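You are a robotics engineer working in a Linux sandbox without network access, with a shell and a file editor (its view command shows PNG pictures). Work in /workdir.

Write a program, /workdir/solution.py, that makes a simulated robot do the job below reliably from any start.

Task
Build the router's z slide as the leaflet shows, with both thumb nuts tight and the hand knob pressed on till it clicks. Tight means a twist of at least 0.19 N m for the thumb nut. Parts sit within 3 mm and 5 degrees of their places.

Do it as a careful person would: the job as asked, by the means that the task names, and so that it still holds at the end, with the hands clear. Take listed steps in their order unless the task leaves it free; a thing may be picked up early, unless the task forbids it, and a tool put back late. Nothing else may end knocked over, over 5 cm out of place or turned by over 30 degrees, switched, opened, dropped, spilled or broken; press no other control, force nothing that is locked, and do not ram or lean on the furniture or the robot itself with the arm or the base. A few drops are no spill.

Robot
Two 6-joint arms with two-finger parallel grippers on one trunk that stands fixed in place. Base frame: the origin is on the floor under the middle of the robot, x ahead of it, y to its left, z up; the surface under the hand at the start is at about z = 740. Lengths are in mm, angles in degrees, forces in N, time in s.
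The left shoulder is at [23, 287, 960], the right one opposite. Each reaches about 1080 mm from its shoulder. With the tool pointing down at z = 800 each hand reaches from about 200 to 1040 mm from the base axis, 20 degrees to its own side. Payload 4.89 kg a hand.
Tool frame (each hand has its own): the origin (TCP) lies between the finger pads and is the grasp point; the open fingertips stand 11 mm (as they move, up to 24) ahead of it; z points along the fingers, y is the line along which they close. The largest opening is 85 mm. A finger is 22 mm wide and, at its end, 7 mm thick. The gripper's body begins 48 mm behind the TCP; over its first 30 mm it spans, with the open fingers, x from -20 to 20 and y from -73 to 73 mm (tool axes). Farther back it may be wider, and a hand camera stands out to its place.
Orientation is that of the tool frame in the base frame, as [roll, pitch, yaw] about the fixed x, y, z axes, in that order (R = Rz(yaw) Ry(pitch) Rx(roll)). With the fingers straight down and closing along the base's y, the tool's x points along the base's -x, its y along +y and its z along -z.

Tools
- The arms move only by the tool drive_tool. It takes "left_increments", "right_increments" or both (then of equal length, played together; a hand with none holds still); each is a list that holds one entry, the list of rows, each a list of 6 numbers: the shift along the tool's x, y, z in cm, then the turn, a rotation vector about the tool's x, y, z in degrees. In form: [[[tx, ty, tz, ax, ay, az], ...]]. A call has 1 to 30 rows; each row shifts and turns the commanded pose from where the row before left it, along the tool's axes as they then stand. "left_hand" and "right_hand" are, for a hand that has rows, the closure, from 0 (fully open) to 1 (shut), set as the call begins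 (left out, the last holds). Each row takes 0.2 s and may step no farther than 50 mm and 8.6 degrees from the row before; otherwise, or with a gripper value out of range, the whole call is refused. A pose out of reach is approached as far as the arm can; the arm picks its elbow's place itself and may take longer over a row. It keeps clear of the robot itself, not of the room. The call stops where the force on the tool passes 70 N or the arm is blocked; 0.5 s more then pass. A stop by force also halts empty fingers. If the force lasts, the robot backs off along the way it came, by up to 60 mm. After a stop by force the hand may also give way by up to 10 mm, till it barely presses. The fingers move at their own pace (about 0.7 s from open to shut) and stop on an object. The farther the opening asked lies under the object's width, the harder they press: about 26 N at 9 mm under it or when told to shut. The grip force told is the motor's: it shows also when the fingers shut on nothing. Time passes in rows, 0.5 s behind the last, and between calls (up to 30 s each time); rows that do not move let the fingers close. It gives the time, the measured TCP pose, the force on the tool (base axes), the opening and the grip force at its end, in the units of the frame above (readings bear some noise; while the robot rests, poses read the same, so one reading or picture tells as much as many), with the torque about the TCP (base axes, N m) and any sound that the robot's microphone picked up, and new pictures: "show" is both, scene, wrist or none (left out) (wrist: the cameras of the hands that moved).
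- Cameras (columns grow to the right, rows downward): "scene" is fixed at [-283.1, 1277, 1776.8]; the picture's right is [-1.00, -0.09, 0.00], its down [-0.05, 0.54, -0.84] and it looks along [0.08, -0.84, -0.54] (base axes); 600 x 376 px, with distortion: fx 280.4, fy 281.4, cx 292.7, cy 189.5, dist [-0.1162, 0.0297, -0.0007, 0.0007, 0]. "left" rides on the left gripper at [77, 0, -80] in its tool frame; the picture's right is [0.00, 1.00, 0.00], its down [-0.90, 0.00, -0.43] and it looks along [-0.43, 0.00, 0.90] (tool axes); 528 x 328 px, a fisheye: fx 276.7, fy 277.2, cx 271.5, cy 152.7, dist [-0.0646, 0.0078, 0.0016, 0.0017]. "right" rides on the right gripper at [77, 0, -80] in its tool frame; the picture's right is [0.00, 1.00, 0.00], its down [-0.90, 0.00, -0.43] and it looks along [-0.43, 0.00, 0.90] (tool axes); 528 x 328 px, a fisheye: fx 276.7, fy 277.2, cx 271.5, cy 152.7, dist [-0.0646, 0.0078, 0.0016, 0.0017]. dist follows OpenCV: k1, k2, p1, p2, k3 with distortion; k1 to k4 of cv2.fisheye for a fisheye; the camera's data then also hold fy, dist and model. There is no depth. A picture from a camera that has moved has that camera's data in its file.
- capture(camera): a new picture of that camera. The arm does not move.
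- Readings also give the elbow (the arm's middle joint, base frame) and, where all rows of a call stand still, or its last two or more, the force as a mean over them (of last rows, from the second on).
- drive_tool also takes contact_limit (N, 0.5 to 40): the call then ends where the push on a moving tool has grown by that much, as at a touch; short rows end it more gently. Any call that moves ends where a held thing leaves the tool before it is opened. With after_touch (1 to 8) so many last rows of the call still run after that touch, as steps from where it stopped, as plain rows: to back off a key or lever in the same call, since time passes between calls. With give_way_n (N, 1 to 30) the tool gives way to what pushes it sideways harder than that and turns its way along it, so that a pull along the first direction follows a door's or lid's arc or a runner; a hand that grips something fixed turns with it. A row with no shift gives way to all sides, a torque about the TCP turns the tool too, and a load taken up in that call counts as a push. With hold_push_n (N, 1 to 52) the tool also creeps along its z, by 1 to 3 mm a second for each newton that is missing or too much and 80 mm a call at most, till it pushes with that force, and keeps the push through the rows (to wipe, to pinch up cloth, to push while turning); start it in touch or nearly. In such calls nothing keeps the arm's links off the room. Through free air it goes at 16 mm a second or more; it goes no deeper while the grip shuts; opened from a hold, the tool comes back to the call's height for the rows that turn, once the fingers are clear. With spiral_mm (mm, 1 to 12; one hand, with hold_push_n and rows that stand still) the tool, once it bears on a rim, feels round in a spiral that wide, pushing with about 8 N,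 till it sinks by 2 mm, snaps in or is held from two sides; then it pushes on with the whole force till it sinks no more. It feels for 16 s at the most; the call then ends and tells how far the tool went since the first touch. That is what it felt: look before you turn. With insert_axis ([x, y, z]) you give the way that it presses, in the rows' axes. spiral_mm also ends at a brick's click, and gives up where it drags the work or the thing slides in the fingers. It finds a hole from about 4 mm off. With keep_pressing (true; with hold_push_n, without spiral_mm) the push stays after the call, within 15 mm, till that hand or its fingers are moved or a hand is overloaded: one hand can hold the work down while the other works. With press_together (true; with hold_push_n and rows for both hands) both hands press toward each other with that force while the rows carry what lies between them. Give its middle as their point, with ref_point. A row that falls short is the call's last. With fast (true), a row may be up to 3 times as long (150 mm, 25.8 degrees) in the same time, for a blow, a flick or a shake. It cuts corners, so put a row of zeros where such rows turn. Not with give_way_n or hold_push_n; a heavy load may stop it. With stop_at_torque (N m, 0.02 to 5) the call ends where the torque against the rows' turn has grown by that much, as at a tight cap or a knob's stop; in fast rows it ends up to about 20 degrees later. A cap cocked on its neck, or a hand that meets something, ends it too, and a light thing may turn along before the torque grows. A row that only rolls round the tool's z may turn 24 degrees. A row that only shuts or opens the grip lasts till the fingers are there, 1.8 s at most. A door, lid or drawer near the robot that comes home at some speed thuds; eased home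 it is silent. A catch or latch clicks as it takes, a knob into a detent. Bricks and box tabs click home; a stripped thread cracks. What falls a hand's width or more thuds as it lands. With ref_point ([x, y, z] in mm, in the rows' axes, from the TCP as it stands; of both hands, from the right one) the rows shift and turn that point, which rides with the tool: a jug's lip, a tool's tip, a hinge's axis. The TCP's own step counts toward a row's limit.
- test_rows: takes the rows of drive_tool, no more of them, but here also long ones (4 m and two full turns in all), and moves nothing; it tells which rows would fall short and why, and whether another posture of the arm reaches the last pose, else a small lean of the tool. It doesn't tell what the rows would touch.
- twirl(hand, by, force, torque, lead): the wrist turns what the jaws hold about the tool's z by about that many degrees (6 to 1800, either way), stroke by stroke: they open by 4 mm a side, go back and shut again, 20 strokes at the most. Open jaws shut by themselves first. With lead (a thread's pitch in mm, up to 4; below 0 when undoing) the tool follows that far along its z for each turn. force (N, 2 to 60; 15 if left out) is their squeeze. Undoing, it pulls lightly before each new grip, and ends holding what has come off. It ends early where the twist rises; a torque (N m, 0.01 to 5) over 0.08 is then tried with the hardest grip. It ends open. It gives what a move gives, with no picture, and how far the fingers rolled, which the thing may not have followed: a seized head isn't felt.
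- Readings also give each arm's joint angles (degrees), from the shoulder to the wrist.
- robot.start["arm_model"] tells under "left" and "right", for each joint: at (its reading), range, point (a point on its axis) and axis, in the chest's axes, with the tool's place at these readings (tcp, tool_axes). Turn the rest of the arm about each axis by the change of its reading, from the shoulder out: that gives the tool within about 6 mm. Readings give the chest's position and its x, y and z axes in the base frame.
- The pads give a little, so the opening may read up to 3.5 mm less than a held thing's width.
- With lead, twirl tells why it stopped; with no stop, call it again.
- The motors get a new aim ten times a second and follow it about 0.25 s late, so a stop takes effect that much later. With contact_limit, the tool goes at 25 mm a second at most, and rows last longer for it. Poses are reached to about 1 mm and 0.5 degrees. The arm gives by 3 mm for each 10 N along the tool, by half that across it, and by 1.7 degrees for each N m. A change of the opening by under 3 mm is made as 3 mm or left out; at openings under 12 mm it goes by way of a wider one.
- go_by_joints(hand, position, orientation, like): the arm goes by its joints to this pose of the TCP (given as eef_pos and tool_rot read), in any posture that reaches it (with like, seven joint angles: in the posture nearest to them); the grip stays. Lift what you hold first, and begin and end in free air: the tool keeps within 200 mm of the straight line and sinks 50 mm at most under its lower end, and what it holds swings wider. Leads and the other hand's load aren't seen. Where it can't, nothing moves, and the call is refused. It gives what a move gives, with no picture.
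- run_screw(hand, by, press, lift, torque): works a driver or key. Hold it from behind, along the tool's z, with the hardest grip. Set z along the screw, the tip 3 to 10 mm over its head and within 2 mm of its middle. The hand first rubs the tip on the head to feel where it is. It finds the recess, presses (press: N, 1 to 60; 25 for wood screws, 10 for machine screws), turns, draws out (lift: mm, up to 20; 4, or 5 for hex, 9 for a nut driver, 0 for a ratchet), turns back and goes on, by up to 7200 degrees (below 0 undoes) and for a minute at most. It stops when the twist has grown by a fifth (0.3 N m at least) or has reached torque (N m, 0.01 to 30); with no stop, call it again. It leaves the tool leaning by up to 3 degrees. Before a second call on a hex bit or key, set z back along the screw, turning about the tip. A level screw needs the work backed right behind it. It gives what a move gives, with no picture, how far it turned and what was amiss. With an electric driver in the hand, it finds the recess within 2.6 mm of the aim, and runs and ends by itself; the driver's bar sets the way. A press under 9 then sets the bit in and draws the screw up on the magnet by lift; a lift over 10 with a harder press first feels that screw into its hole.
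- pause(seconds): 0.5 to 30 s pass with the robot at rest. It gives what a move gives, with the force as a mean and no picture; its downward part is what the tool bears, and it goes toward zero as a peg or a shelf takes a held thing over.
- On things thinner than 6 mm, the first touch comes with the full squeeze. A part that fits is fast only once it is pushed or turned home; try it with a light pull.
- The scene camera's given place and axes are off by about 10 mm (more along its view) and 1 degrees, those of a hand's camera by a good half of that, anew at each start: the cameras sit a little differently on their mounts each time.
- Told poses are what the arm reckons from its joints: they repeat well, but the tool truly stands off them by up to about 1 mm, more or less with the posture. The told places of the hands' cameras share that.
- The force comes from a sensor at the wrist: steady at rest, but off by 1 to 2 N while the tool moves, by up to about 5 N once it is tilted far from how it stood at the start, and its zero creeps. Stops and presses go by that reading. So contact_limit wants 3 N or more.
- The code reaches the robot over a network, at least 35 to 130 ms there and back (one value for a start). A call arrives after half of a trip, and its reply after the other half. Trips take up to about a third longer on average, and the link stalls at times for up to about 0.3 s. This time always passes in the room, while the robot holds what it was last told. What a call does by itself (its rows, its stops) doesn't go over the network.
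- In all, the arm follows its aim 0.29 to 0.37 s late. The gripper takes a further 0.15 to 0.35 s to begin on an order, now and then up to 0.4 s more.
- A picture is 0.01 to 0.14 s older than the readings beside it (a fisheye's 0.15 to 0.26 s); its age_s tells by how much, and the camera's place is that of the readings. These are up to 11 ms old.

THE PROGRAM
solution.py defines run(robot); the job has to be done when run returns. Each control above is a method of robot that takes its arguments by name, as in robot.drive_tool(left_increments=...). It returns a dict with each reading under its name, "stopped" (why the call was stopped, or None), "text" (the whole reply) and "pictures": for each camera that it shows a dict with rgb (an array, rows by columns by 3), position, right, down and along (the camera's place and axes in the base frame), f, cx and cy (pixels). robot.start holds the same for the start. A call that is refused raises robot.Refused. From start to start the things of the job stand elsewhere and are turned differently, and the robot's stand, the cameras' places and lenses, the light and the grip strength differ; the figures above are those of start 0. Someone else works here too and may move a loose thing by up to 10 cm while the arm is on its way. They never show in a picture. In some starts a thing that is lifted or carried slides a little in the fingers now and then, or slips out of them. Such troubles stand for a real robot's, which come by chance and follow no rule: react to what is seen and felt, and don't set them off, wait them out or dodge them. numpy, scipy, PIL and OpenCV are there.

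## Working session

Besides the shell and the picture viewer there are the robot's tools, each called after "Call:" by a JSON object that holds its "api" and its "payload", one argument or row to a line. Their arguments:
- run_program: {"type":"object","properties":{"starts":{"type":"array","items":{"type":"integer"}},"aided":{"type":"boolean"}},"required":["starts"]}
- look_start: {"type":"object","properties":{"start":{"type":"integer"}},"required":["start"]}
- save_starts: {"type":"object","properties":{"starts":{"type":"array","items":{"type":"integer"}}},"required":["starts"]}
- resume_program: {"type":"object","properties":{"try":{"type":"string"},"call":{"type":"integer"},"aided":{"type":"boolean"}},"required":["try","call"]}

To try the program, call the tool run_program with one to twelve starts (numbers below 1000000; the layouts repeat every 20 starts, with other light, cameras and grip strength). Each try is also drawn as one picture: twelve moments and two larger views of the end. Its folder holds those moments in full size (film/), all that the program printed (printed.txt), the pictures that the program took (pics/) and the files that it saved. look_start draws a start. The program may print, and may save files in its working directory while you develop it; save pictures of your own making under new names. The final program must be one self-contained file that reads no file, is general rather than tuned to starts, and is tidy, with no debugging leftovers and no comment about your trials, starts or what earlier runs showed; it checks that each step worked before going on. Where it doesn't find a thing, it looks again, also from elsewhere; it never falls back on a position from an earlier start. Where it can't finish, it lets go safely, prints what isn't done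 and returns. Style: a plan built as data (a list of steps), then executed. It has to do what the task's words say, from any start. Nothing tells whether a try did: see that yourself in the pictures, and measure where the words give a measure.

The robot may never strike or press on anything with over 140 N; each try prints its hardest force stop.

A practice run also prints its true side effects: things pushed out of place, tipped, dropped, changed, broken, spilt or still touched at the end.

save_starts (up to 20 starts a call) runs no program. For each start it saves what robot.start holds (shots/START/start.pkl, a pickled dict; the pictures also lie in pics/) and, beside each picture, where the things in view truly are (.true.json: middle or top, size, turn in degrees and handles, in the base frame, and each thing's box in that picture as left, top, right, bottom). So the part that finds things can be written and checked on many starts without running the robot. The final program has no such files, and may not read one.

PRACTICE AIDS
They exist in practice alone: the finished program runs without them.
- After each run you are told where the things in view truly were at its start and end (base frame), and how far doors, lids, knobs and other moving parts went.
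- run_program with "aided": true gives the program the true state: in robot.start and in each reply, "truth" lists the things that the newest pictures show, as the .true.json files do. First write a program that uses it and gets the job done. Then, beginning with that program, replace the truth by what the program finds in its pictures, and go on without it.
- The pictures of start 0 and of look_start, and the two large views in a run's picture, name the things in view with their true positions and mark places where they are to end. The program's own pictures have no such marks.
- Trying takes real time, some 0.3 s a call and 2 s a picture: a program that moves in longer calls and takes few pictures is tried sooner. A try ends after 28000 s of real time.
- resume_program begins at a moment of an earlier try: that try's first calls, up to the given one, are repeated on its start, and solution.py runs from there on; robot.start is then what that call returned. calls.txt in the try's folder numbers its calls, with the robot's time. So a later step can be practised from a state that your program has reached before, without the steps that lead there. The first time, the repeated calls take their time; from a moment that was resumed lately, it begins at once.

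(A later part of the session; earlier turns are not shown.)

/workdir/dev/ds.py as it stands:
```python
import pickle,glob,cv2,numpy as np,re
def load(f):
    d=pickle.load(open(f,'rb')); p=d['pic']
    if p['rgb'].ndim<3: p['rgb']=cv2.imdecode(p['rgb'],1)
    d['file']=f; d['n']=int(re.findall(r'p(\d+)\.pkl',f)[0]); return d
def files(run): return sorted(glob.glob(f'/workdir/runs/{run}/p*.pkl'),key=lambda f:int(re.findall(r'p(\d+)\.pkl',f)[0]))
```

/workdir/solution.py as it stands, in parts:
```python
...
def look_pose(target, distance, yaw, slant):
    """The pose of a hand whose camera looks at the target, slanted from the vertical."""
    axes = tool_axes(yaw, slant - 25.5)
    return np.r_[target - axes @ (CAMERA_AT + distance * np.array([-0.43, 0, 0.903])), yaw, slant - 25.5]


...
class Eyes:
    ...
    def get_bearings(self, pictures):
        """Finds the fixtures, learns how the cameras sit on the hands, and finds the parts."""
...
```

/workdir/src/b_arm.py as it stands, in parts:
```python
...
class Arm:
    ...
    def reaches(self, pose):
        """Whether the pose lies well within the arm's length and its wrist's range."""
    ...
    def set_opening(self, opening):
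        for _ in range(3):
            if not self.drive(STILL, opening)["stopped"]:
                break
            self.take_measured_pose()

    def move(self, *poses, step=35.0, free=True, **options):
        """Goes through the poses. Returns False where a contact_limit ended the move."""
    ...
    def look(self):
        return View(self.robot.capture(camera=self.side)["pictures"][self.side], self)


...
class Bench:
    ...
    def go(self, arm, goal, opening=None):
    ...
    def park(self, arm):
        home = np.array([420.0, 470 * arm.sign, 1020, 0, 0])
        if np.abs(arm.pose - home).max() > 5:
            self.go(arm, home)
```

```bash
cd /workdir && cat src/c_2find.py
```

```text
def in_rack(kind, rack, y):
    return Thing(kind, rack.at([0, y, HEIGHT_IN_RACK[kind]]), np.eye(3))


def near(thing, others):
    return [other for other in others if np.linalg.norm((other.pos - thing.pos)[:2]) < 260]


def best_views(thing, views, others, count):
    """Those of the views that show the thing best."""
    points = thing.points[::7]

    def worth(view):
        seen = ~view.blind[view.index(points)] & ~hidden(points, view.eye, others)
        return seen.mean() / np.linalg.norm(view.eye - thing.pos) ** 2

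    return sorted(views, key=worth)[-count:]


def spin_of(thing):
    """The leeway of a thing's turn about the vertical, where that shows at all."""
    return 0 if thing.is_round and not 8 < thing.tilt < 172 else 15


def settle(guess, views, others, thorough=False):
    """Fits a part to the views, first as it would rest on a level ground, then as it may lean."""
    others = near(guess, others)
    views = best_views(guess, views, others, 4)
    thing, quality = fit_edges(guess, views, [4, 4, 0.1, 0, 0, spin_of(guess)], others, (6, 4, 3, 2, 1.5))
    starts = [thing] if guess.kind in ("bearing", "rod", "screw") or quality < 0.5 else []
    if thorough and guess.kind == "bearing" and guess.tilt < 1:
        starts += [Thing("bearing", thing.pos, resting("bearing", yaw, 20).rot) for yaw in range(0, 360, 60)]
    to_beat = quality + (0.06 if guess.kind == "bearing" else 0.01)
    for start in starts:
        leaning, better = fit_edges(start, views, [2, 2, 2, 8, 8, spin_of(guess)], others, (3, 3, 2, 2, 1.5, 1.5))
        if better > to_beat:
            thing, quality, to_beat = leaning, better, better
    return Sighting(quality * colour_match(thing, views, others), thing)


def best_of(sightings):
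    return max(sightings, key=lambda sighting: sighting.merit, default=Sighting(0.0, None))


def look_pose(target, distance, yaw, slant):
    """The pose of a hand whose camera looks at the target, slanted from the vertical."""
    axes = tool_axes(yaw, slant - 25.5)
    return np.r_[target - axes @ (CAMERA_AT + distance * np.array([-0.43, 0, 0.903])), yaw, slant - 25.5]


# ---------------------------------------------------------------- looking

# Where the left hand looks (the right one mirrors it): x, y and z from the base; distance, yaw, slant.
TOUR = [(-140, 240, 0, 310, 0, 5), (90, 270, 0, 330, 0, 22), (90, 40, 0, 310, -45, 22), (-110, 0, 0, 300, 0, 10)]
CALIBRATION = [(0, 0, 50, 215, yaw, 22) for yaw in (60, 0, -60)]
SEARCH_ORDER = ("screw", "rod", "carriage", "bridge", "knob", "bush", "nut", "bearing", "spacer", "buffer")


class Eyes:
    """Takes pictures with the hands' cameras, and keeps the bench's list of things true to them."""

    def __init__(self, bench):
        self.bench = bench
        self.table = None
        self.doubtful = []
        self.surveys = 0

    def look_at(self, arm, target, distance, yaw, slant):
        """A list with a view of the target, from as near to the wished place as the arm gets."""
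        room, cloud = Room(self.bench.things()), hand_cloud(85)
        changes = sorted(product((0, 30, 60, 100, 150), range(0, 41, 5), (1, 0.6, 0.3, 0)),
                         key=lambda change: change[0] / 4 + change[1] + abs(yaw) * (1 - change[2]) / 2)
        poses = (look_pose(target, distance + farther, yaw * share, slant + flatter) for farther, flatter, share in changes)
        poses = (pose for pose in poses if arm.reaches(pose) and room.floor(pose, cloud, 14) + 14 < pose[2])
        for _, pose in zip(range(4), poses):
            if room.route(arm, arm.pose, pose, cloud) is not None:
                self.bench.travel(arm, pose, 85)
                return [arm.look()]
        return []

    def look_round(self, arm, stops, shift=(0, 0, 0), turn=0):
        base = self.bench.fixtures["base"]
        return [view for x, y, z, distance, yaw, slant in stops
                for view in self.look_at(arm, base.at([x, y * arm.sign, z]) + shift, distance, yaw * arm.sign + turn, slant)]

    def arm_for(self, place):
        """The arm that is best placed to look there."""
        return min(self.bench.arms, key=lambda arm: abs(place[1] - 420 * arm.sign) - 100 * (arm.pose[0] != 420))

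    # -- the first look

    def get_bearings(self, pictures):
        """Finds the fixtures, learns how the cameras sit on the hands, and finds the parts."""
        bench = self.bench
        views = [View(pictures[arm.side], arm) for arm in bench.arms]
        for x, y in ((540, 150), (680, 220), (440, 300)):
            for arm in bench.arms:
                bench.travel(arm, np.array([x, y * arm.sign, 1090, 0, 0.0]), 85)
                views.append(arm.look())
            if self.find_fixtures(views):
                break
        else:
            raise Mishap("the base, the rack, the pegboard and the leaflet were not all found")
        bench.parts = [in_rack("screw", bench.fixtures["rack"], y) for y in RACK_HOLES]
        views = [view for arm in bench.arms for view in self.calibrate(arm)]
        bench.fixtures["base"] = Thing("base", np.mean([arm.base.pos for arm in bench.arms], 0), bench.arms[0].base.rot)
        self.find_fixtures(views, {"base": bench.fixtures["base"]})
        self.sort_out(views)

    def find_fixtures(self, views, known=None):
        """Returns whether all of them were found."""
        fixtures = dict(known or {})
        for kind in (*FIXTURES, "leaflet"):
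            if kind not in fixtures:
                within = square(fixtures["base"].pos, 290) if "base" in fixtures else square([750, 0], 450)
                plan = Map(views, list(fixtures.values()), within.mean(0), np.ptp(within, axis=0) / 2 + 150, 4)
                yaws = range(-39, 40, 3) if kind == "leaflet" else range(-88, 90, 4)
                score, fixtures[kind] = plan.best([resting(kind, yaw) for yaw in yaws], within)
                if score < 0.28:
                    return False
                if known and kind != "leaflet":
                    fixtures[kind], _ = fit_edges(fixtures[kind], views, [5, 5, 0, 0, 0, 4], (), (6, 4, 3, 2))
        self.bench.fixtures = fixtures
        return True

    def calibrate(self, arm):
        """Fits the camera's mount and the base's place, as this arm reckons it, to views from all sides."""
        views = self.look_round(arm, TOUR)
        for turn in (0, 20, -20):
            views += self.look_round(arm, CALIBRATION, turn=turn)
            base = self.bench.fixtures["base"]
            plan = Map(views[-4:], [], base.pos[:2], (120, 170), 2)
            _, base = plan.best([resting("base", heading(base.rot[:, 0]) + yaw) for yaw in range(-10, 11, 2)], square(base.pos, 40))
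            arm.base, quality = fit_edges(base, views[2:], [15, 15, 0, 0, 0, 4], (), (12, 12, 8, 8, 5, 5, 3, 2, 1.5), calibrate=True)
            if quality > 0.55:
                arm.mount = views[-1].mount
                for view in views:
                    view.set_mount(arm.mount)
                    view.find_blind_spots()
                return views
        raise Mishap(f"the {arm.side} camera does not show the base as it should be")

    # -- loose parts

    def survey(self):
        """Looks over the whole table again, each time from other places."""
        self.surveys += 1
        shift, turn = about_z(140 * self.surveys) @ [40, 0, 0], (0, 25, -25)[self.surveys % 3]
        arms = sorted(self.bench.arms, key=lambda arm: arm.pose[0] == 420)
        self.sort_out([view for arm in arms for view in self.look_round(arm, TOUR, shift, turn)])

    def sort_out(self, views):
        """Replaces the list of loose parts by what the views show."""
        bench = self.bench
        bench.parts, self.doubtful = [part for part in bench.parts if part.fitted], []
        loose = Counter(step.part for step in PLAN) - Counter(part.kind for part in bench.parts)
        plan = Map(views, bench.things(), bench.fixtures["base"].at([20, 60, 0])[:2], (320, 520), 2)
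        if self.table is None:
            self.table = plan.table_top()
        for kind in filter(loose.get, SEARCH_ORDER):
            places = list(plan.candidates(stances(kind), self.table, loose[kind] + 2))
            places += [[in_rack(kind, bench.fixtures["rack"], y)] for y in RACK_HOLES if kind in HEIGHT_IN_RACK]
            sightings = [best_of(settle(guess, views, bench.things()) for guess in guesses) for guesses in places]
            for merit, part in sorted(sightings, key=lambda sighting: -sighting.merit):
                if merit < 0.12 or any(np.linalg.norm(part.pos - other.pos) < 12 for other in bench.parts):
                    continue
                if merit > 0.3 and loose[kind]:
                    loose[kind] -= 1
                    bench.parts.append(part)
                    plan.explain(part)
                else:
                    self.doubtful.append(part)

    def each(self, kind):
        """Yields the loose parts of a kind, each after a close look at it."""
        base = self.bench.fixtures["base"]
        leads = sorted(self.bench.parts, key=lambda part: np.linalg.norm(part.pos - base.pos)) + self.doubtful
        for lead in [part for part in leads if part.kind == kind and not part.fitted]:
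            merit, part = self.examine(lead)
            (self.doubtful if lead in self.doubtful else self.bench.parts).remove(lead)
            if merit > 0.36:
                self.bench.parts.append(part)
                yield part

    def examine(self, lead):
        """Looks at a supposed part from three sides."""
        arm, others = self.arm_for(lead.pos), self.bench.things(but=lead)
        distance = 150 + np.ptp(lead.points, axis=0).max() / 2
        views = [view for yaw, slant in ((50, 28), (0, 8), (-50, 28))
                 for view in self.look_at(arm, lead.pos, distance, yaw, slant)]
        guesses = [lead]
        if views and not (lead.kind in HEIGHT_IN_RACK and lead.tilt < 20):
            half = np.ptp(lead.points, axis=0).max() / 2 + 45
            plan = Map(views, others, lead.pos[:2], (half, half), 1)
            guesses += sum(plan.candidates(stances(lead.kind), square(lead.pos, 18), 1, least=0.15), [])
        return best_of(settle(guess, views, others, thorough=True) for guess in guesses if views)

    def confirm(self, arm, part):
        """Looks at the part from just over it, and corrects its place for this arm."""
        views, others = [arm.look()], near(part, self.bench.things(but=part))
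        seen, quality = fit_edges(part, views, [2, 2, 0, 0, 0, spin_of(part) / 10], others, (7, 5, 3, 2, 1.5))
        if quality * colour_match(seen, views, others) < 0.25 or np.linalg.norm(seen.pos - part.pos) > 5:
            raise Mishap(f"the {part.kind} is no longer where it was")
        part.pos, part.rot = seen.pos, seen.rot

    # -- parts in the hand and in their places

    def check_held(self, arm):
        """Looks how the part sits in the jaws. One picture hardly tells how far it is, so that counts only after a slide."""
        views, part, tool = [arm.look()], arm.held.carried_by(arm.pos, arm.rot), arm.rot
        ray = (part.pos - views[0].eye) / np.linalg.norm(part.pos - views[0].eye)
        across = np.cross(tool[:, 1], ray)
        seen, quality = fit_edges(part, views, [1, 0.3, 0, 0, 0.5, 0], (), (4, 3, 2, 1.5), np.c_[across, np.cross(ray, across), ray])
        to_beat = quality + (0.12 if np.linalg.norm(seen.pos - part.pos) < 1.5 else 0)
        for x, z in [*product((-8, -4, 0, 4, 8), (-4, 0, 4, 8)), (0, 14), (0, 20), (0, 26)]:
            start = Thing(part.kind, part.pos + tool @ [x, 0, z], part.rot)
            slid, better = fit_edges(start, views, [2, 0.3, 2, 0, 2, 0], (), (5, 4, 3, 2, 1.5), tool)
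            if better > to_beat and abs((slid.pos - part.pos) @ across) > 1.5:
                seen, quality, to_beat = slid, better, better
        if quality * colour_match(seen, views) > 0.2:
            arm.held = seen.seen_from(arm.pos, tool)

    def over_seat(self, step):
        """The step's part, if it is seen in its place or on the way down to it."""
        arm = self.arm_for(seated(step, self.bench.fixtures["base"]).pos)
        seat, views = seated(step, arm.base), []
        others = near(seat, self.bench.things())
        for yaw, slant in ((20, 45), (-20, 45), (0, 30)):
            self.bench.parts.append(seat)
            views += self.look_at(arm, seat.pos, 200, yaw, slant)
            self.bench.parts.remove(seat)
            merit, part = Sighting(0, None)
            for above in np.arange(-6 * (step.then == "tighten"), step.mouth + seat.half_height - step.seat + 2, 3):
                guess = seated(step, arm.base, above)
                if views and colour_match(guess, views, others) > 0.4:
                    seen, quality = fit_edges(guess, views, [1, 1, 1.5, 0, 0, spin_of(guess) / 10], others, (4, 3, 2, 1.5))
                    merit, part = best_of([Sighting(merit, part), Sighting(quality * colour_match(seen, views, others), seen)])
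            if merit > 0.4:
                return part
        return None
```

```bash
cd /workdir && cat src/d_job.py
```

```text
# ---------------------------------------------------------------- choosing how to move a part

# pick, place: poses of the hand.      gap: opening of the jaws on the way to the part.
# final: whether the place is the part's own, or only a stop on the way.
Move = namedtuple("Move", "arm pick gap place final cost")
YAWS = np.arange(-172.5, 173, 7.5)


def lean_of(part, yaw):
    """The pitch by which the part's axis leans, as a hand at this yaw sees it."""
    axis = part.rot[:, 2] @ about_z(yaw)
    return np.degrees(np.arctan2(-axis[0], axis[2]))


def grasp_pose(part, yaw, pitch):
    """The pose in which a hand with this yaw and pitch takes the part."""
    grip, axes = GRIPS[part.kind], tool_axes(yaw, pitch)
    if not 40 < part.tilt < 140:
        up = part.rot[:, 2] * np.sign(part.rot[2, 2])
        tips = part.pos + up * (part.half_height - grip.depth)
        tips[2] += 11 * abs(np.sin(np.radians(pitch - lean_of(part, yaw))))
    else:
        middle = part.at([0, 0, part.half_height - grip.station])
        lowest = part.points[:, 2].min() + 1.2 + 11 * abs(np.sin(np.radians(pitch)))
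        tips = middle + axes[:, 2] * min(6, (middle[2] - lowest) / -axes[2, 2])
    return np.r_[tips - tip_ahead(grip.width) * axes[:, 2], yaw, pitch]


def grasps(part, room):
    """All ways to take the part, as (pose, gap, cost)."""
    width = GRIPS[part.kind].width
    if spin_of(part):
        along = heading(part.rot[:, 2 if part.is_round else 0]) % 180
        yaws = (along, along - 180)
    else:
        yaws = YAWS
    pitches = (0, 8, -8, 16, -16, 24, -24) if part.tilt < 8 else range(-60, 37, 4)
    clouds = {gap: hand_cloud(gap) for gap in (width + 12, width + 6)}
    for yaw, pitch in product(yaws, pitches):
        pose = grasp_pose(part, yaw, pitch)
        clear, gap = max((room.clearance(pose, cloud), gap) for gap, cloud in clouds.items())
        if clear:
            askew = abs(pitch - lean_of(part, yaw)) if part.tilt < 40 else 0
            yield pose, gap, 12 / clear + askew / GRIPS[part.kind].depth * 2 + abs(yaw) / 120 + (gap < width + 12)


def held_in(part, pose):
    """The part in the tool frame, once the jaws have shut on it at the pose."""
    held = part.seen_from(pose[:3], tool_axes(*pose[3:]))
    held.pos[1] = 0
    square_up = np.cross(held.rot[:, 2], [0, 1, 0]) * -held.rot[1, 2]
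    held.rot = Rotation.from_rotvec(square_up).as_matrix() @ held.rot
    return held


def pose_to_put(held, middle, yaw, pitch):
    return np.r_[middle - tool_axes(yaw, pitch) @ held.pos, yaw, pitch]


def approach_of(step):
    """How far over its seat the part's lower end is level with what it meets first."""
    return step.mouth + max(solid.high for solid in SHAPES[step.part]) - step.seat


def hover_over(pick, kind):
    return raised(pick, min(GRIPS[kind].depth, 12) + 30)


class Chooser:
    """Finds the best arm, grasp and way of putting for a part."""

    def __init__(self, bench, part, step, failed):
        self.arms, self.part, self.step, self.failed = bench.arms, part, step, failed
        self.others = bench.things(but=part)
        self.room = Room(self.others)
        self.cloud = hand_cloud(GRIPS[part.kind].width + 7)
        self.grasps = list(grasps(part, self.room))
        self.spot = self.free_spot()

    def best(self):
        """Straight to its place if that can be done, else stood up on the table, else only shifted."""
        part = self.part
        ways = [(self.put_in_place, self.upright)] if part.tilt < 40 or part.kind in HEIGHT_IN_RACK else []
        if part.kind not in HEIGHT_IN_RACK:
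            ways.append((self.put_on_table, self.upright))
        ways.append((self.put_on_table, lambda lean: 0))
        for put, turn in ways:
            moves = sorted(self.moves(put, turn), key=lambda move: move.cost)
            for move in moves[:5] + moves[5::len(moves) // 12 + 1]:
                if self.has_ways(move):
                    return move
        return None

    def moves(self, put, turn):
        part, places = self.part, {}
        for arm, (pick, gap, cost) in product(self.arms, self.grasps):
            if not (arm.reaches(pick) and arm.reaches(hover_over(pick, part.kind))):
                continue
            pitch = pick[4] + turn(lean_of(part, pick[3]))
            key = arm.side, pick[4], round(pitch)
            if key not in places and -62 < pitch < 38:
                places[key] = list(put(arm, held_in(part, pick), pitch))
            cost += abs(part.pos[1] - 250 * arm.sign) / 400 + abs(pitch) / 6
            cost += 4 * sum(np.abs(pick - pose).max() < 20 for pose in self.failed)
            for place, more in places.get(key, []):
                yield Move(arm, pick, gap, place, put == self.put_in_place, cost + more + abs(place[3] - pick[3]) / 150)

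    def has_ways(self, move):
        """Whether the hand can get to the part, and on with it."""
        arm, empty = move.arm, hand_cloud(85)
        if Room([*self.others, self.part]).route(arm, arm.pose, hover_over(move.pick, self.part.kind), empty) is None:
            return False
        laden = np.vstack([self.cloud, held_in(self.part, move.pick).points])
        over = raised(move.place, approach_of(self.step) + 12 if move.final else 20)
        return self.room.route(arm, move.pick, over, laden) is not None

    @staticmethod
    def upright(lean):
        """The change of pitch that stands the part up, or lays it down if it is upside down."""
        return -lean if abs(lean) < 135 else 90

    def put_in_place(self, arm, held, pitch):
        step = self.step
        if step.then == "tighten" and abs(pitch) > 3:
            return
        for yaw in YAWS if held.is_round else heading(arm.base.rot[:, 0]) + np.array([-90, 90]):
            pose = pose_to_put(held, seated(step, arm.base).pos, yaw, pitch)
            short = max(self.room.floor(pose, self.cloud) - pose[2], 0)
            if short <= step.slack + 0.5 and arm.reaches(raised(pose, approach_of(step) + 25)):
                yield pose, short / 8 + 12 / max(self.room.clearance(raised(pose, short), self.cloud), 1)

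    def put_on_table(self, arm, held, pitch):
        for yaw in YAWS[1::3] if held.is_round else (-90, 0, 90):
            turned = held.carried_by(0, tool_axes(yaw, pitch))
            pose = pose_to_put(held, np.r_[self.spot, TABLE + turned.pos[2] - turned.points[:, 2].min()], yaw, pitch)
            short = max(self.room.floor(pose, self.cloud) - pose[2], 0)
            if short < 8 and arm.reaches(pose) and arm.reaches(raised(pose, 50)):
                yield pose, short / 2 + 12 / max(self.room.clearance(raised(pose, short), self.cloud), 1) + abs(yaw) / 120

    def free_spot(self):
        """The most open place on the table before the base that both arms reach."""
        base = self.arms[0].base
        taken = np.vstack([thing.points[:, :2] for thing in self.others])
        spots = [np.array([base.pos[0] - back, y]) for back in range(100, 201, 10) for y in range(-160, 221, 10)]
        spots = [spot for spot in spots if all(arm.reaches(np.r_[spot, TABLE + 120, 0, 0]) for arm in self.arms)]
        return max(spots, key=lambda spot: min(np.linalg.norm(taken - spot, axis=1).min(), 110)
                   - 0.05 * np.linalg.norm(spot - base.pos[:2] + [150, 0]))


# ---------------------------------------------------------------- doing the job

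# Where a part that catches on a rim is tried next, along the tool's x and y.
PECKS = sorted([(x + y % 2 / 2, 0.87 * y) for x, y in product(range(-7, 8), range(-2, 3))
                if np.hypot((x + y % 2 / 2) / 3, y) < 2.25], key=lambda peck: np.hypot(peck[0] / 1.3, peck[1]))


class Job:
    def __init__(self, robot):
        self.robot = robot
        self.bench = Bench(robot)
        self.eyes = Eyes(self.bench)
        self.failed_picks = []
        self.last_move = None

    # -- taking a part

    def choose(self, step):
        """Finds a part for the step, and the move that brings it on."""
        for _ in range(3):
            for part in self.eyes.each(step.part):
                move = Chooser(self.bench, part, step, self.failed_picks).best()
                if move:
                    return part, move
            self.eyes.survey()
        raise Mishap(f"no {step.part} was found that a hand can take")

    def take(self, part, move):
        arm, grip = move.arm, GRIPS[part.kind]
        self.bench.travel(arm, hover_over(move.pick, part.kind), move.gap)
        self.eyes.confirm(arm, part)
        yaw = move.pick[3]
        if spin_of(part):
            yaw += (heading(part.rot[:, 2 if part.is_round else 0]) - yaw + 90) % 180 - 90
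        pick = grasp_pose(part, yaw, move.pick[4])
        self.last_move = move._replace(pick=pick)
        self.failed_picks.append(pick)
        arm.move(raised(hover_over(pick, part.kind), -8))
        if not arm.feel_down(pick[2], limit=7, step=4) and arm.pose[2] > pick[2] + 1.5:
            raise Mishap(f"the fingers met something on the way down to the {part.kind}")
        held = held_in(part, np.r_[arm.pose[:2], arm.pos[2], pick[3:]])
        arm.set_opening(grip.squeeze)
        arm.held = held
        self.bench.parts.remove(part)
        self.check_hold(arm)
        self.failed_picks.pop()

    @staticmethod
    def holds(arm):
        grip = GRIPS[arm.held.kind]
        return max(grip.width - 4.5, grip.squeeze + 0.5) < arm.opening < grip.width + 2

    def check_hold(self, arm):
        if not self.holds(arm):
            raise Mishap(f"the jaws do not hold the {arm.held.kind}")

    @staticmethod
    def let_go(arm):
        """Opens the jaws a little. Returns the part as it was held."""
        part, arm.held = arm.held.carried_by(arm.pos, arm.rot), None
        arm.set_opening(GRIPS[part.kind].width + 7)
        return part

    def set_down(self, arm, place):
        self.bench.travel(arm, raised(place, 20))
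        self.check_hold(arm)
        floor = Room(self.bench.things()).floor(place, hand_cloud(arm.opening))
        arm.feel_down(max(place[2] - 6, floor), limit=4)
        self.bench.parts.append(self.let_go(arm))
        arm.rise(30)

    # -- fitting a part

    def bring(self, step):
        """Brings a part to the step's place, if need be with stops on the table. Returns the arm that is there."""
        for _ in range(5):
            part, move = self.choose(step)
            self.take(part, move)
            if move.final:
                self.put_in(move.arm, step, *move.place[3:])
                return move.arm
            self.set_down(move.arm, move.place)
        raise Mishap(f"the {step.part} could not be brought into a good place to take it")

    def put_in(self, arm, step, yaw, pitch):
        seat = seated(step, arm.base).pos
        self.bench.travel(arm, raised(pose_to_put(arm.held, seat, yaw, pitch), approach_of(step) + 14))
        self.check_hold(arm)
        self.eyes.check_held(arm)
        if step.then != "tighten" and arm.held.half_height > 10:
            pitch -= lean_of(arm.held.carried_by(0, tool_axes(yaw, pitch)), yaw)
        goal = pose_to_put(arm.held, seat, yaw, pitch)
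        arm.move(raised(goal, approach_of(step) + 5))
        floor = Room(self.bench.things()).floor(goal, hand_cloud(GRIPS[step.part].width + 7))
        if not self.work_in(arm, max(goal[2] - 3, floor), goal[2] + step.slack + 1):
            if arm.pose[2] > goal[2] + approach_of(step) - 8:
                raise Mishap(f"the {step.part} does not go in")
        self.let_go(arm)

    @staticmethod
    def work_in(arm, lowest, enough):
        """Sinks towards the height lowest, and feels about where the part catches above enough."""
        centre, level, tries = arm.pose, np.inf, 0
        while not arm.feel_down(lowest) and arm.pose[2] > enough:
            if arm.pose[2] < level - 2.5:
                centre, level, tries = arm.pose, arm.pose[2], 0
            tries += 1
            if tries == len(PECKS):
                return False
            above = raised(arm.pose, 3)
            aside = 1.15 * about_z(arm.pose[3])[:2, :2] @ PECKS[tries]
            arm.move(above, np.r_[centre[:2] + aside, above[2:]], free=False)
        return True

    def reach_for(self, step, part):
        """Brings an open hand to a part that is in its place already. Returns its arm."""
        room, gap = Room(self.bench.things()), GRIPS[part.kind].width + 7
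        poses = [(arm, grasp_pose(part, yaw, 0)) for arm in self.bench.arms for yaw in (YAWS if part.is_round else (-90, 90))]
        poses = [(arm, pose) for arm, pose in poses if arm.reaches(raised(pose, approach_of(step) + 25))]
        if not poses:
            raise Mishap(f"no hand reaches the {step.part}")
        arm, pose = max(poses, key=lambda entry: room.clearance(raised(entry[1], step.slack + 1), hand_cloud(gap)))
        self.bench.parts.append(part)
        try:
            self.bench.travel(arm, raised(pose, approach_of(step) + 25), gap)
        finally:
            self.bench.parts.remove(part)
        arm.feel_down(max(pose[2], room.floor(pose, hand_cloud(gap))), step=4)
        return arm

    def press(self, arm, part, force):
        """Presses on the part with the fingertips. Returns how far it stands proud."""
        shaft = GRIPS[part.kind].shaft
        opening = shaft + 4 if shaft else 0
        yaw, pitch = arm.pose[3:]
        tips = part.at([0, 0, part.half_height + 11 * abs(np.sin(np.radians(pitch)))])
        touch = np.r_[tips - tip_ahead(opening) * tool_axes(yaw, pitch)[:, 2], yaw, pitch]
        arm.rise(max(GRIPS[part.kind].depth + 5, touch[2] + 10 - arm.pose[2]))
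        arm.move(np.r_[touch[:2], arm.pose[2:]], opening=opening)
        arm.set_opening(opening)
        arm.feel_down(touch[2] - 2.5 - 0.4 * force, limit=force, step=1)
        proud = arm.pos[2] - touch[2]
        arm.rise(10)
        return proud

    def tamp(self, arm, part):
        for force in (6, 14):
            proud = self.press(arm, part, force)
            if abs(proud) < 2.3:
                return
        raise Mishap(f"the {part.kind} is felt {proud:.0f} mm over its seat")

    def click(self, arm, part):
        arm.heard = ""
        for force in (30, 40):
            proud = self.press(arm, part, force)
            if "snap" in arm.heard or "click" in arm.heard:
                return
        raise Mishap(f"the {part.kind} does not click, {proud:.0f} mm over its seat")

    def tighten(self, arm, part):
        yaw = arm.pose[3]
        for _ in range(6):
            text = arm.call("twirl", hand=arm.side, by=1800, lead=1.0, torque=0.3)["text"]
            arm.take_measured_pose()
            if "torque asked" in text or "hold nothing" in text:
                break
        arm.rise(20)
        arm.move(np.r_[arm.pose[:3], yaw, 0])
        if "torque asked" not in text:
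            raise Mishap(f"the {part.kind} does not get tight")
        part.pos[2] -= NUT_RUN
        self.tamp(arm, part)

    # -- the steps

    def do(self, step):
        """Does one step. After a mishap it looks at how things stand, and goes on from there."""
        arm = None
        for attempt in range(8):
            try:
                if attempt:
                    arm = self.resume(step)
                arm = arm or self.bring(step)
                part = seated(step, arm.base)
                if step.then != "let slide":
                    {"tamp": self.tamp, "tighten": self.tighten, "click": self.click}[step.then](arm, part)
                seen = self.eyes.over_seat(step)
                if seen is None or abs(seen.pos[2] - part.pos[2]) > 3:
                    raise Mishap(f"the {step.part} is not seen in its place")
                part.fitted = True
                self.bench.parts.append(part)
                return
            except Mishap as mishap:
                print(f"{step.name}: {mishap}")
                self.free_hands()
        raise Mishap("too many tries")

    def resume(self, step):
        """Returns an arm at the step's part if that is in its place; else it takes stock of the loose parts."""
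        part = self.eyes.over_seat(step)
        if part and part.pos[2] < TABLE + step.seat + 2.5:
            return self.reach_for(step, part)
        if part:
            self.bench.parts = [other for other in self.bench.parts if other.fitted or other.kind != part.kind] + [part]
        else:
            self.eyes.survey()
        return None

    def free_hands(self):
        """Puts what is still held back where it came from, and lifts the hands off."""
        for arm in self.bench.arms:
            if arm.held and self.holds(arm):
                try:
                    self.set_down(arm, self.last_move.pick)
                except Mishap as mishap:
                    print(f"Putting back: {mishap}")
            if arm.held:
                self.let_go(arm)

    def run(self):
        todo = list(PLAN)
        try:
            self.eyes.get_bearings(self.robot.start["pictures"])
            while todo:
                self.do(todo[0])
                todo.pop(0)
        except Mishap as mishap:
            print(f"Stopped: {mishap}. Not done: {', '.join(step.name for step in todo)}.")
        for arm in self.bench.arms:
            try:
                self.bench.park(arm)
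            except Mishap as mishap:
                print(f"The {arm.side} hand is not clear: {mishap}.")
        if not todo:
            print("The z slide is built.")


def run(robot):
    Job(robot).run()
```

```bash
cd /workdir && cat dev/logger.py dev/off.py dev/t_v.py sm.sh
```

```text
class _Log:
    def __init__(s, robot):
        s._r = robot; s.start = robot.start; s.Refused = robot.Refused; s._f = open('log.txt', 'w'); s._n = 0; s._truth = None
    def __getattr__(s, name):
        def call(**kw):
            import pickle, sys
            r = getattr(s._r, name)(**kw); s._n += 1; s._truth = r.get('truth') or s._truth
            side = 'left' if 'left_increments' in kw or kw.get('hand') == 'left' or kw.get('camera') == 'left' else 'right'
            a = {k: v for k, v in kw.items() if not k.endswith('increments') and k not in ('hand', 'camera') and v is not None}
            if side + '_increments' in kw:
                rows = np.array(kw[side + '_increments'][0]); a['d'] = (rows[:, :3].sum(0) * 10).round(1).tolist(); a['n'] = len(rows)
            x = [x for x in r['text'].split('\n') if not x.startswith(('left_', 'right_', 'chest', 'clock')) and 'joints allow' not in x]
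            x = ' '.join(x).replace("the force on the tool changed by as much as was asked; the commanded pose now lies on the row's line, as far along as the tool got", 'TOUCH')
            g = lambda k: r.get(side + '_' + k)
            aa = ' '.join(f"{k.replace(side + '_', '')}={round(v, 2) if isinstance(v, float) else v}" for k, v in a.items())
            stack = []; f = sys._getframe(1)
            while f: stack.append(f.f_code.co_name); f = f.f_back
            stack = [n for n in stack if not n.startswith('<')]
            for c, p in r.get('pictures', {}).items():
                job = globals().get('_job'); arm = job and job.bench.arms[c == 'right']
                st = job and dict(held=arm.held and (arm.held.kind, arm.held.pos, arm.held.rot), mount=arm.mount, base=arm.base and (arm.base.pos, arm.base.rot), things=[(t.kind, t.pos, t.rot, t.fitted) for t in job.bench.things()], step=globals().get('_step'))
                p = dict(p, rgb=cv2.imencode('.png', p['rgb'])[1])
                pickle.dump(dict(pic=p, side=c, truth=r.get('truth'), state=st, by=stack[1:7], read={k: v for k, v in (arm.reply if arm else r).items() if k not in ('pictures', 'text', 'truth', 'arm_model')}), open(f'p{s._n}.pkl', 'wb'))
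            tr = ''
            if r.get('truth') and g('eef_pos'):
                t = min(r['truth'], key=lambda t: np.linalg.norm(np.array(t['centre']) - g('eef_pos') + [0, 0, 24]))
                if np.linalg.norm(np.array(t['centre']) - g('eef_pos')) < 90: tr = f" [{t['name'].split()[-1]} {[int(v) for v in t['centre']]} {t.get('yaw', 0):.0f}/{t.get('tilt')}]"
            if name == 'capture': s._f.write(f"{s._n} {side[0]} PIC {' '.join(stack[1:4])}\n")
            else: s._f.write(f"{s._n} {side[0]} {name[:5]} {aa} -> t={r.get('clock')} p={g('eef_pos')} r={g('tool_rot')} f={g('wrist_force')} w={g('grip_width')} g={g('grasp_force')}{tr} {x}\n".replace(', ', ','))
            s._f.flush()
            return r
        return call


def _spy(log):
    names = {'ball bearing': 'bearing', 'guide rod': 'rod', 'rubber buffer': 'buffer', 'flanged bush': 'bush', 'lead screw': 'screw', 'top bridge': 'bridge', 'thumb nut': 'nut', 'hand knob': 'knob'}
    def err(t):
        if t is None: return 'None'
        L = [x for x in log._truth or [] if names.get(x['name'], x['name']) == t.kind]
        s = f"{t.kind} {t.pos.round(1)} T{t.tilt:.0f}"
        if not L: return s
        x = min(L, key=lambda x: np.linalg.norm(x['centre'] - t.pos))
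        return s + f"/{x['tilt']} err {(t.pos - x['centre']).round(1)}"
    def wrap(cls, name, after, before=None):
        old = getattr(cls, name)
        def new(*a, **k):
            b = before(*a, **k) if before else None
            r = old(*a, **k); m = after(r, b, *a, **k)
            if m: print('  ' + m)
            return r
        setattr(cls, name, new)
    oldfit = fit_edges; last = {}
    def fit(*a, **k):
        last['q'] = r = oldfit(*a, **k); return r
    globals()['fit_edges'] = fit
    oldbest = best_of
    def best(*a):
        last['m'] = r = oldbest(*a); return r
    globals()['best_of'] = best
    def step(s, st): globals()['_step'] = tuple(st); print('STEP', st.name); last['m'] = Sighting(0, None)
    wrap(Job, 'do', lambda *a: '', step)
    wrap(Eyes, 'calibrate', lambda r, b, s, arm: f"ok CAL {arm.side} {arm.mount.round(1)} base {arm.base.pos.round(1)} q {last['q'][1]:.2f}")
    wrap(Eyes, 'sort_out', lambda r, b, s, v: f"ok SURVEY {len(s.bench.parts)} parts: " + ' '.join(f"{p.kind}{p.pos.round().astype(int).tolist()}T{p.tilt:.0f}".replace(' ', '') for p in s.bench.parts if not p.fitted) + ' doubt ' + ' '.join(p.kind for p in s.doubtful) + (f"\n  MISSING {15 - len(s.bench.parts)}" if len(s.bench.parts) != 15 else ''))
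    wrap(Eyes, 'examine', lambda r, b, s, lead: f"{'ok ' if r.merit > .45 else ''}EXAM {r.merit:.2f} {err(r.thing)}")
    wrap(Eyes, 'confirm', lambda r, b, s, arm, part: f"ok CONF q {last['q'][1]:.2f} shift {(part.pos - b).round(1)} {err(part)}", lambda s, arm, part: part.pos.copy())
    wrap(Eyes, 'check_held', lambda r, b, s, arm: f"{'ok ' if np.linalg.norm(arm.held.pos - b) < 1.6 else ''}HELD {(arm.held.pos - b).round(1)} {err(arm.held.carried_by(arm.pos, arm.rot))}", lambda s, arm: arm.held.pos.copy())
    wrap(Eyes, 'over_seat', lambda r, b, s, st: f"{'ok ' if r else ''}SEAT {last['m'].merit:.2f} dz {last['m'].thing and round(last['m'].thing.pos[2] - TABLE - st.seat, 1)} {err(r)}")
    wrap(Chooser, 'best', lambda m, b, s: f"{'ok ' if m.final else ''}MOVE {m.arm.side} pick {m.pick.round(1)} gap {m.gap} place {m.place.round(1)} final {m.final} cost {m.cost:.1f}" if m else 'NO MOVE')
    wrap(Job, 'press', lambda r, b, s, arm, part, f: f"{'ok ' if abs(r) < 1.8 else ''}PRESS {part.kind} {r:.1f}")
    oldw = Job.work_in
    def work(arm, lowest, enough):
        n = log._n; r = oldw(arm, lowest, enough); n = (log._n - n) // 2
        print(f"  {'ok ' if n < 3 else ''}WORK {r} pecks {n} left {arm.pose[2] - enough:.1f}"); return r
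    Job.work_in = staticmethod(work)


def run(robot):
    import builtins, traceback
    log = _Log(robot); old = builtins.print
    def both(*a, **k):
        old(*a, file=log._f); log._f.flush()
    globals()['print'] = both
    np.set_printoptions(suppress=True, precision=1, linewidth=200)
    try:
        _spy(log)
        globals()['_job'] = Job(log); globals().get('_main', Job.run)(_job)
    except Exception:
        both(traceback.format_exc()); old(traceback.format_exc()[-150:])
    finally:
        log._f.close()
import sys,time; sys.path.insert(0,'/workdir/dev')
from ds import *
src=''.join(open(f'/workdir/src/{n}.py').read() for n in ('a_data','b_arm','c_1view','c_2find'))
exec(compile(src,'src','exec'))
np.set_printoptions(suppress=True, precision=2, linewidth=200)
NAMES = {'ball bearing': 'bearing', 'guide rod': 'rod', 'rubber buffer': 'buffer', 'carriage': 'carriage', 'flanged bush': 'bush', 'lead screw': 'screw', 'top bridge': 'bridge', 'thumb nut': 'nut', 'spacer': 'spacer', 'hand knob': 'knob'}
def mkview(d,mount=None,side=None):
    class R: start=d['read'] if 'read' in d else d
    a=Arm(R,side or d['side'])
    if mount is not None: a.mount=mount
    v=View(d['pic'] if 'pic' in d else d['pictures'][side],a); v.d=d; return v
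PAL=np.zeros((256,3),np.uint8)
for b,c in ((1,(150,110,80)),(2,(120,180,220)),(4,(0,140,255)),(8,(0,0,255)),(16,(0,200,0)),(32,(255,0,0)),(64,(30,30,30)),(128,(230,230,230))): PAL[b]=c
def draw(v,things,sc=2,others=()):
    im=cv2.resize(v.rgb.astype(np.uint8)[...,::-1],None,fx=sc,fy=sc,interpolation=cv2.INTER_CUBIC)
    for t in things:
        P,_=visible_edges(t,v,others)
        for u in v.project(t.at(P)): cv2.circle(im,tuple(np.round(((u+.5)*sc-.5)*16).astype(int)),14,(255,0,255),-1,cv2.LINE_AA,4)
    return im
def mont(ims,cols,name='a'):
    while len(ims)%cols: ims.append(ims[0]*0)
    cv2.imwrite(f'/workdir/v/{name}.png',np.vstack([np.hstack(ims[i:i+cols]) for i in range(0,len(ims),cols)]))
RUNS=['013_start2']+[f'014_start{s}' for s in (0,3,4,5,6,7,8,9)]
def survey_views(run):
    M=pickle.load(open('/workdir/dev/mounts.pkl','rb'))
    D=[load(f) for f in files(run)[:14]]; D=[d for d in D if d['by'][1]=='get_bearings']
    V=[mkview(d,M[run,d['side']][0]) for d in D]
    base=Thing('base',(M[run,'left'][1]+M[run,'right'][1])/2,M[run,'left'][2])
    T={(t['name'],tuple(t['centre'])):t for d in D for t in d['truth']}
    return V,base,list(T.values()),D[0]['state']['base'][0]
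def fixtures_of(V,base):
    known=[base]
    for k in ('board','rack','leaflet'):
        m=Map(V,known,base.pos[:2],(320,420),3)
        sc,t=m.best([resting(k,y) for y in (range(-90,90,4) if k!='leaflet' else range(-40,41,3))],square(base.pos,[280,300]))
        if k!='leaflet': t,q=fit_edges(t,V,[5,5,.01,.01,.01,4],known,reaches=(6,4,3,2))
        known.append(t)
    return known
def nearest(T,t):
    L=[x for x in T if NAMES.get(x['name'])==t.kind]
    if not L: return None,np.full(3,999.)
    x=min(L,key=lambda x:np.linalg.norm(x['centre']-t.pos)); return x,t.pos-x['centre']
def pairs(run):
    M=pickle.load(open('/workdir/dev/mounts.pkl','rb')); D=[load(f) for f in files(run)]
    for a,b in zip(D,D[1:]):
        if a['by'][0]=='find' and b['by'][0]=='take':
            yield [mkview(d,M[run,d['side']][0]) for d in (a,b)],a,b
def things_of(d): return [Thing(*t) for t in d['state']['things']]
def lv(run,n):
    d=load(f'/workdir/runs/{run}/p{n}.pkl'); return mkview(d,d['state']['mount'])
def held_pics(runs):
    for run in runs:
        for f in files(run):
            d=pickle.load(open(f,'rb'))
            if 'check_held' in d['by']: yield run,lv(run,int(re.findall(r'p(\d+)\.pkl',f)[0]))
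exec(open('/workdir/dev/off.py').read())
def crop(v,t,sc=4,h=45,others=(),hx=None):
    hx=hx or h
    u=v.project(t.pos).astype(int); im=draw(v,[t],sc,others); im=np.pad(im,((400,400),(400,400),(0,0)))
    return im[(u[1]-h)*sc+400:(u[1]+h)*sc+400,(u[0]-hx)*sc+400:(u[0]+hx)*sc+400][::-1,::-1]
#!/bin/bash
# summary of the logs of a run number
for d in /workdir/runs/$1*; do echo "== $(basename $d) $(grep -o ' t=[0-9]*' $d/log.txt | tail -1) calls $(grep -c '^[0-9]' $d/log.txt)"; awk '/^[0-9]/{n=$1; next} /^STEP/{s=$2 " " $3 " " $4; next} !/^  ok/{print n, (s?"["s"]":""), $0; s=""}' $d/log.txt | tr -s ' ' | cut -c1-${2:-150} | head -${3:-22}; done
```

```bash
cd /workdir && ls runs/016_start1 | head -8; ls runs/016_start1/film runs/016_start8/film; sed -n '/^39[2-9] /p;/^40[0-2] /p' runs/016_start1/log.txt | cut -c1-420; grep -n "MOVE" runs/016_start1/log.txt | tail -3; echo; sed -n '/^59[6-9] /p;/^60[0-2] /p' runs/016_start8/log.txt | cut -c1-420
```

```text
calls.txt
film
film.png
log.txt
p107.pkl
p11.pkl
p112.pkl
p114.pkl
runs/016_start1/film:
00_0s.png
01_38s.png
02_108s.png
03_154s.png
04_223s.png
05_316s.png
06_498s.png
07_693s.png
08_855s.png
09_1003s.png
10_1241s.png
11_1436s.png

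runs/016_start8/film:
00_0s.png
01_56s.png
02_110s.png
03_183s.png
04_261s.png
05_408s.png
06_566s.png
07_829s.png
08_970s.png
09_1196s.png
10_1399s.png
11_1650s.png
392 r drive d=[5.7,-0.1,43.3] n=5 -> t=847.5 p=[531.0,-99.1,865.0] r=[179.8,7.6,165.0] f=[1.1,0.6,0.7] w=84.8 g=0.1 
393 r PIC look_at examine new
394 r drive d=[-0.2,-0.1,-1.6] n=2 -> t=849.7 p=[531.1,-99.2,867.1] r=[179.8,7.6,165.0] f=[1.0,0.4,0.4] w=84.8 g=0.1 
395 r drive hand=0.55 d=[-17.3,-25.3,3.9] n=23 -> t=855.1 p=[564.6,-110.9,864.9] r=[-179.9,7.7,-90.1] f=[0.9,0.4,0.4] w=37.9 g=0.1 
396 r drive d=[7.9,0.0,55.0] n=6 -> t=857.0 p=[564.7,-111.5,810.0] r=[180.0,7.7,-90.1] f=[1.2,0.9,0.2] w=37.9 g=0.1 [nut [565,-109,748] -131/0] 
397 r PIC confirm new take
398 r drive d=[1.1,0.0,8.0] n=2 -> t=858.3 p=[564.8,-111.3,801.9] r=[180.0,7.7,-90.1] f=[0.8,0.7,0.5] w=37.9 g=0.0 [nut [565,-109,748] -131/0] 
399 r drive contact_limit=7 d=[4.6,0.1,32.2] n=10 -> t=860.2 p=[564.6,-111.3,790.1] r=[-179.9,8.3,-90.1] f=[1.5,0.8,1.8] w=37.9 g=0.1 [nut [565,-109,748] -131/0] stopped in row 6 (right hand): TOUCH
400 r drive d=[-19.5,0.0,-138.5] n=11 -> t=863.3 p=[564.3,-112.5,929.8] r=[180.0,8.2,-90.1] f=[1.2,0.6,0.3] w=37.9 g=0.0 
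401 r drive hand=0.0 d=[-40.3,25.6,-47.1] n=16 -> t=867.3 p=[555.4,-76.2,985.2] r=[179.9,19.4,-159.8] f=[1.5,0.9,0.4] w=85.2 g=0.0 
402 r PIC look_at over_seat new
714:  MOVE right pick [ 564.6 -111.6  769.2   90.     8. ] gap 38 place [ 429.9 -130.8  769.2   15.     8. ] final False cost 32.1
760:  MOVE right pick [ 564.5 -111.6  769.2   90.     8. ] gap 38 place [ 429.9 -130.8  769.2   15.     8. ] final False cost 36.1
806:  MOVE right pick [ 564.5 -111.9  769.2   90.     8. ] gap 38 place [ 429.9 -130.8  769.2   15.     8. ] final False cost 40.1

596 l PIC look_at examine new
597 l drive hand=0.55 d=[-35.4,45.3,18.6] n=23 -> t=1221.9 p=[815.0,11.1,930.2] r=[179.5,0.0,22.5] f=[-0.1,0.4,2.3] w=38.1 g=0.1 [bearing [745,-1,879] -91/0] 
598 l drive d=[-0.0,-0.1,121.6] n=12 -> t=1225.0 p=[814.8,11.1,808.2] r=[-180.0,-0.3,22.5] f=[0.1,-0.1,2.5] w=38.1 g=0.0 [nut [816,12,748] 158/0] 
599 l PIC confirm new take
600 l drive d=[-1.1,-0.1,8.0] n=2 -> t=1226.3 p=[813.5,10.8,799.9] r=[-180.0,-0.2,22.5] f=[-0.1,-1.0,2.4] w=38.1 g=0.1 [nut [816,12,748] 158/0] 
601 l drive contact_limit=7 d=[0.1,-0.0,32.4] n=10 -> t=1227.7 p=[813.9,10.7,795.8] r=[-180.0,0.1,22.5] f=[0.4,-0.6,3.4] w=38.1 g=0.0 [nut [816,12,748] 158/0] stopped in row 4 (left hand): TOUCH
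602 l drive d=[0.0,0.0,-134.2] n=10 -> t=1230.7 p=[814.0,10.8,929.6] r=[179.9,-0.1,22.5] f=[0.1,-1.4,0.9] w=38.1 g=0.1 [bearing [745,0,879] -90/0] 
```

```bash
cd /workdir && cp -r src old/src_ctx3 && cat > build.sh <<'E'
#!/bin/bash
# build.sh log [scaffold]|final
cd /workdir
case $1 in
 log) cat src/a_data.py src/b_arm.py src/c_*.py src/d_job.py dev/logger.py $2 > solution.py;;
 final) cat src/a_data.py src/b_arm.py src/c_*.py src/d_job.py > solution.py;;
esac
python3 -c "import solution" && wc -l solution.py
E
cat > dev/s_hand.py <<'E'


def _main(job):
    b = job.bench; L, R = b.arms
    job.eyes.get_bearings(job.robot.start["pictures"])
    b.park(L)
    b.go(R, np.array([520, -50, 960, 0, 0.]), 22)
    for pose in [look_pose(np.array([520, -50, 1050.]), 330, -90, 75)]:
        print(pose, L.reaches(pose))
        L.move(np.r_[L.pose[:2], pose[2:]]); L.move(pose)
    for yaw in (0, 45, 90, 135, 170, -90):
        R.move(np.array([520, -50, 960, yaw, 0.]))
        L.look(); print('R', R.pos, R.pose)
    R.move(np.array([520, -50, 960, 90, 0.]), opening=50); L.look()
    R.set_opening(0); L.look()
    R.set_opening(85); L.look()
E
./build.sh log dev/s_hand.py
```

```text
1567 solution.py
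```

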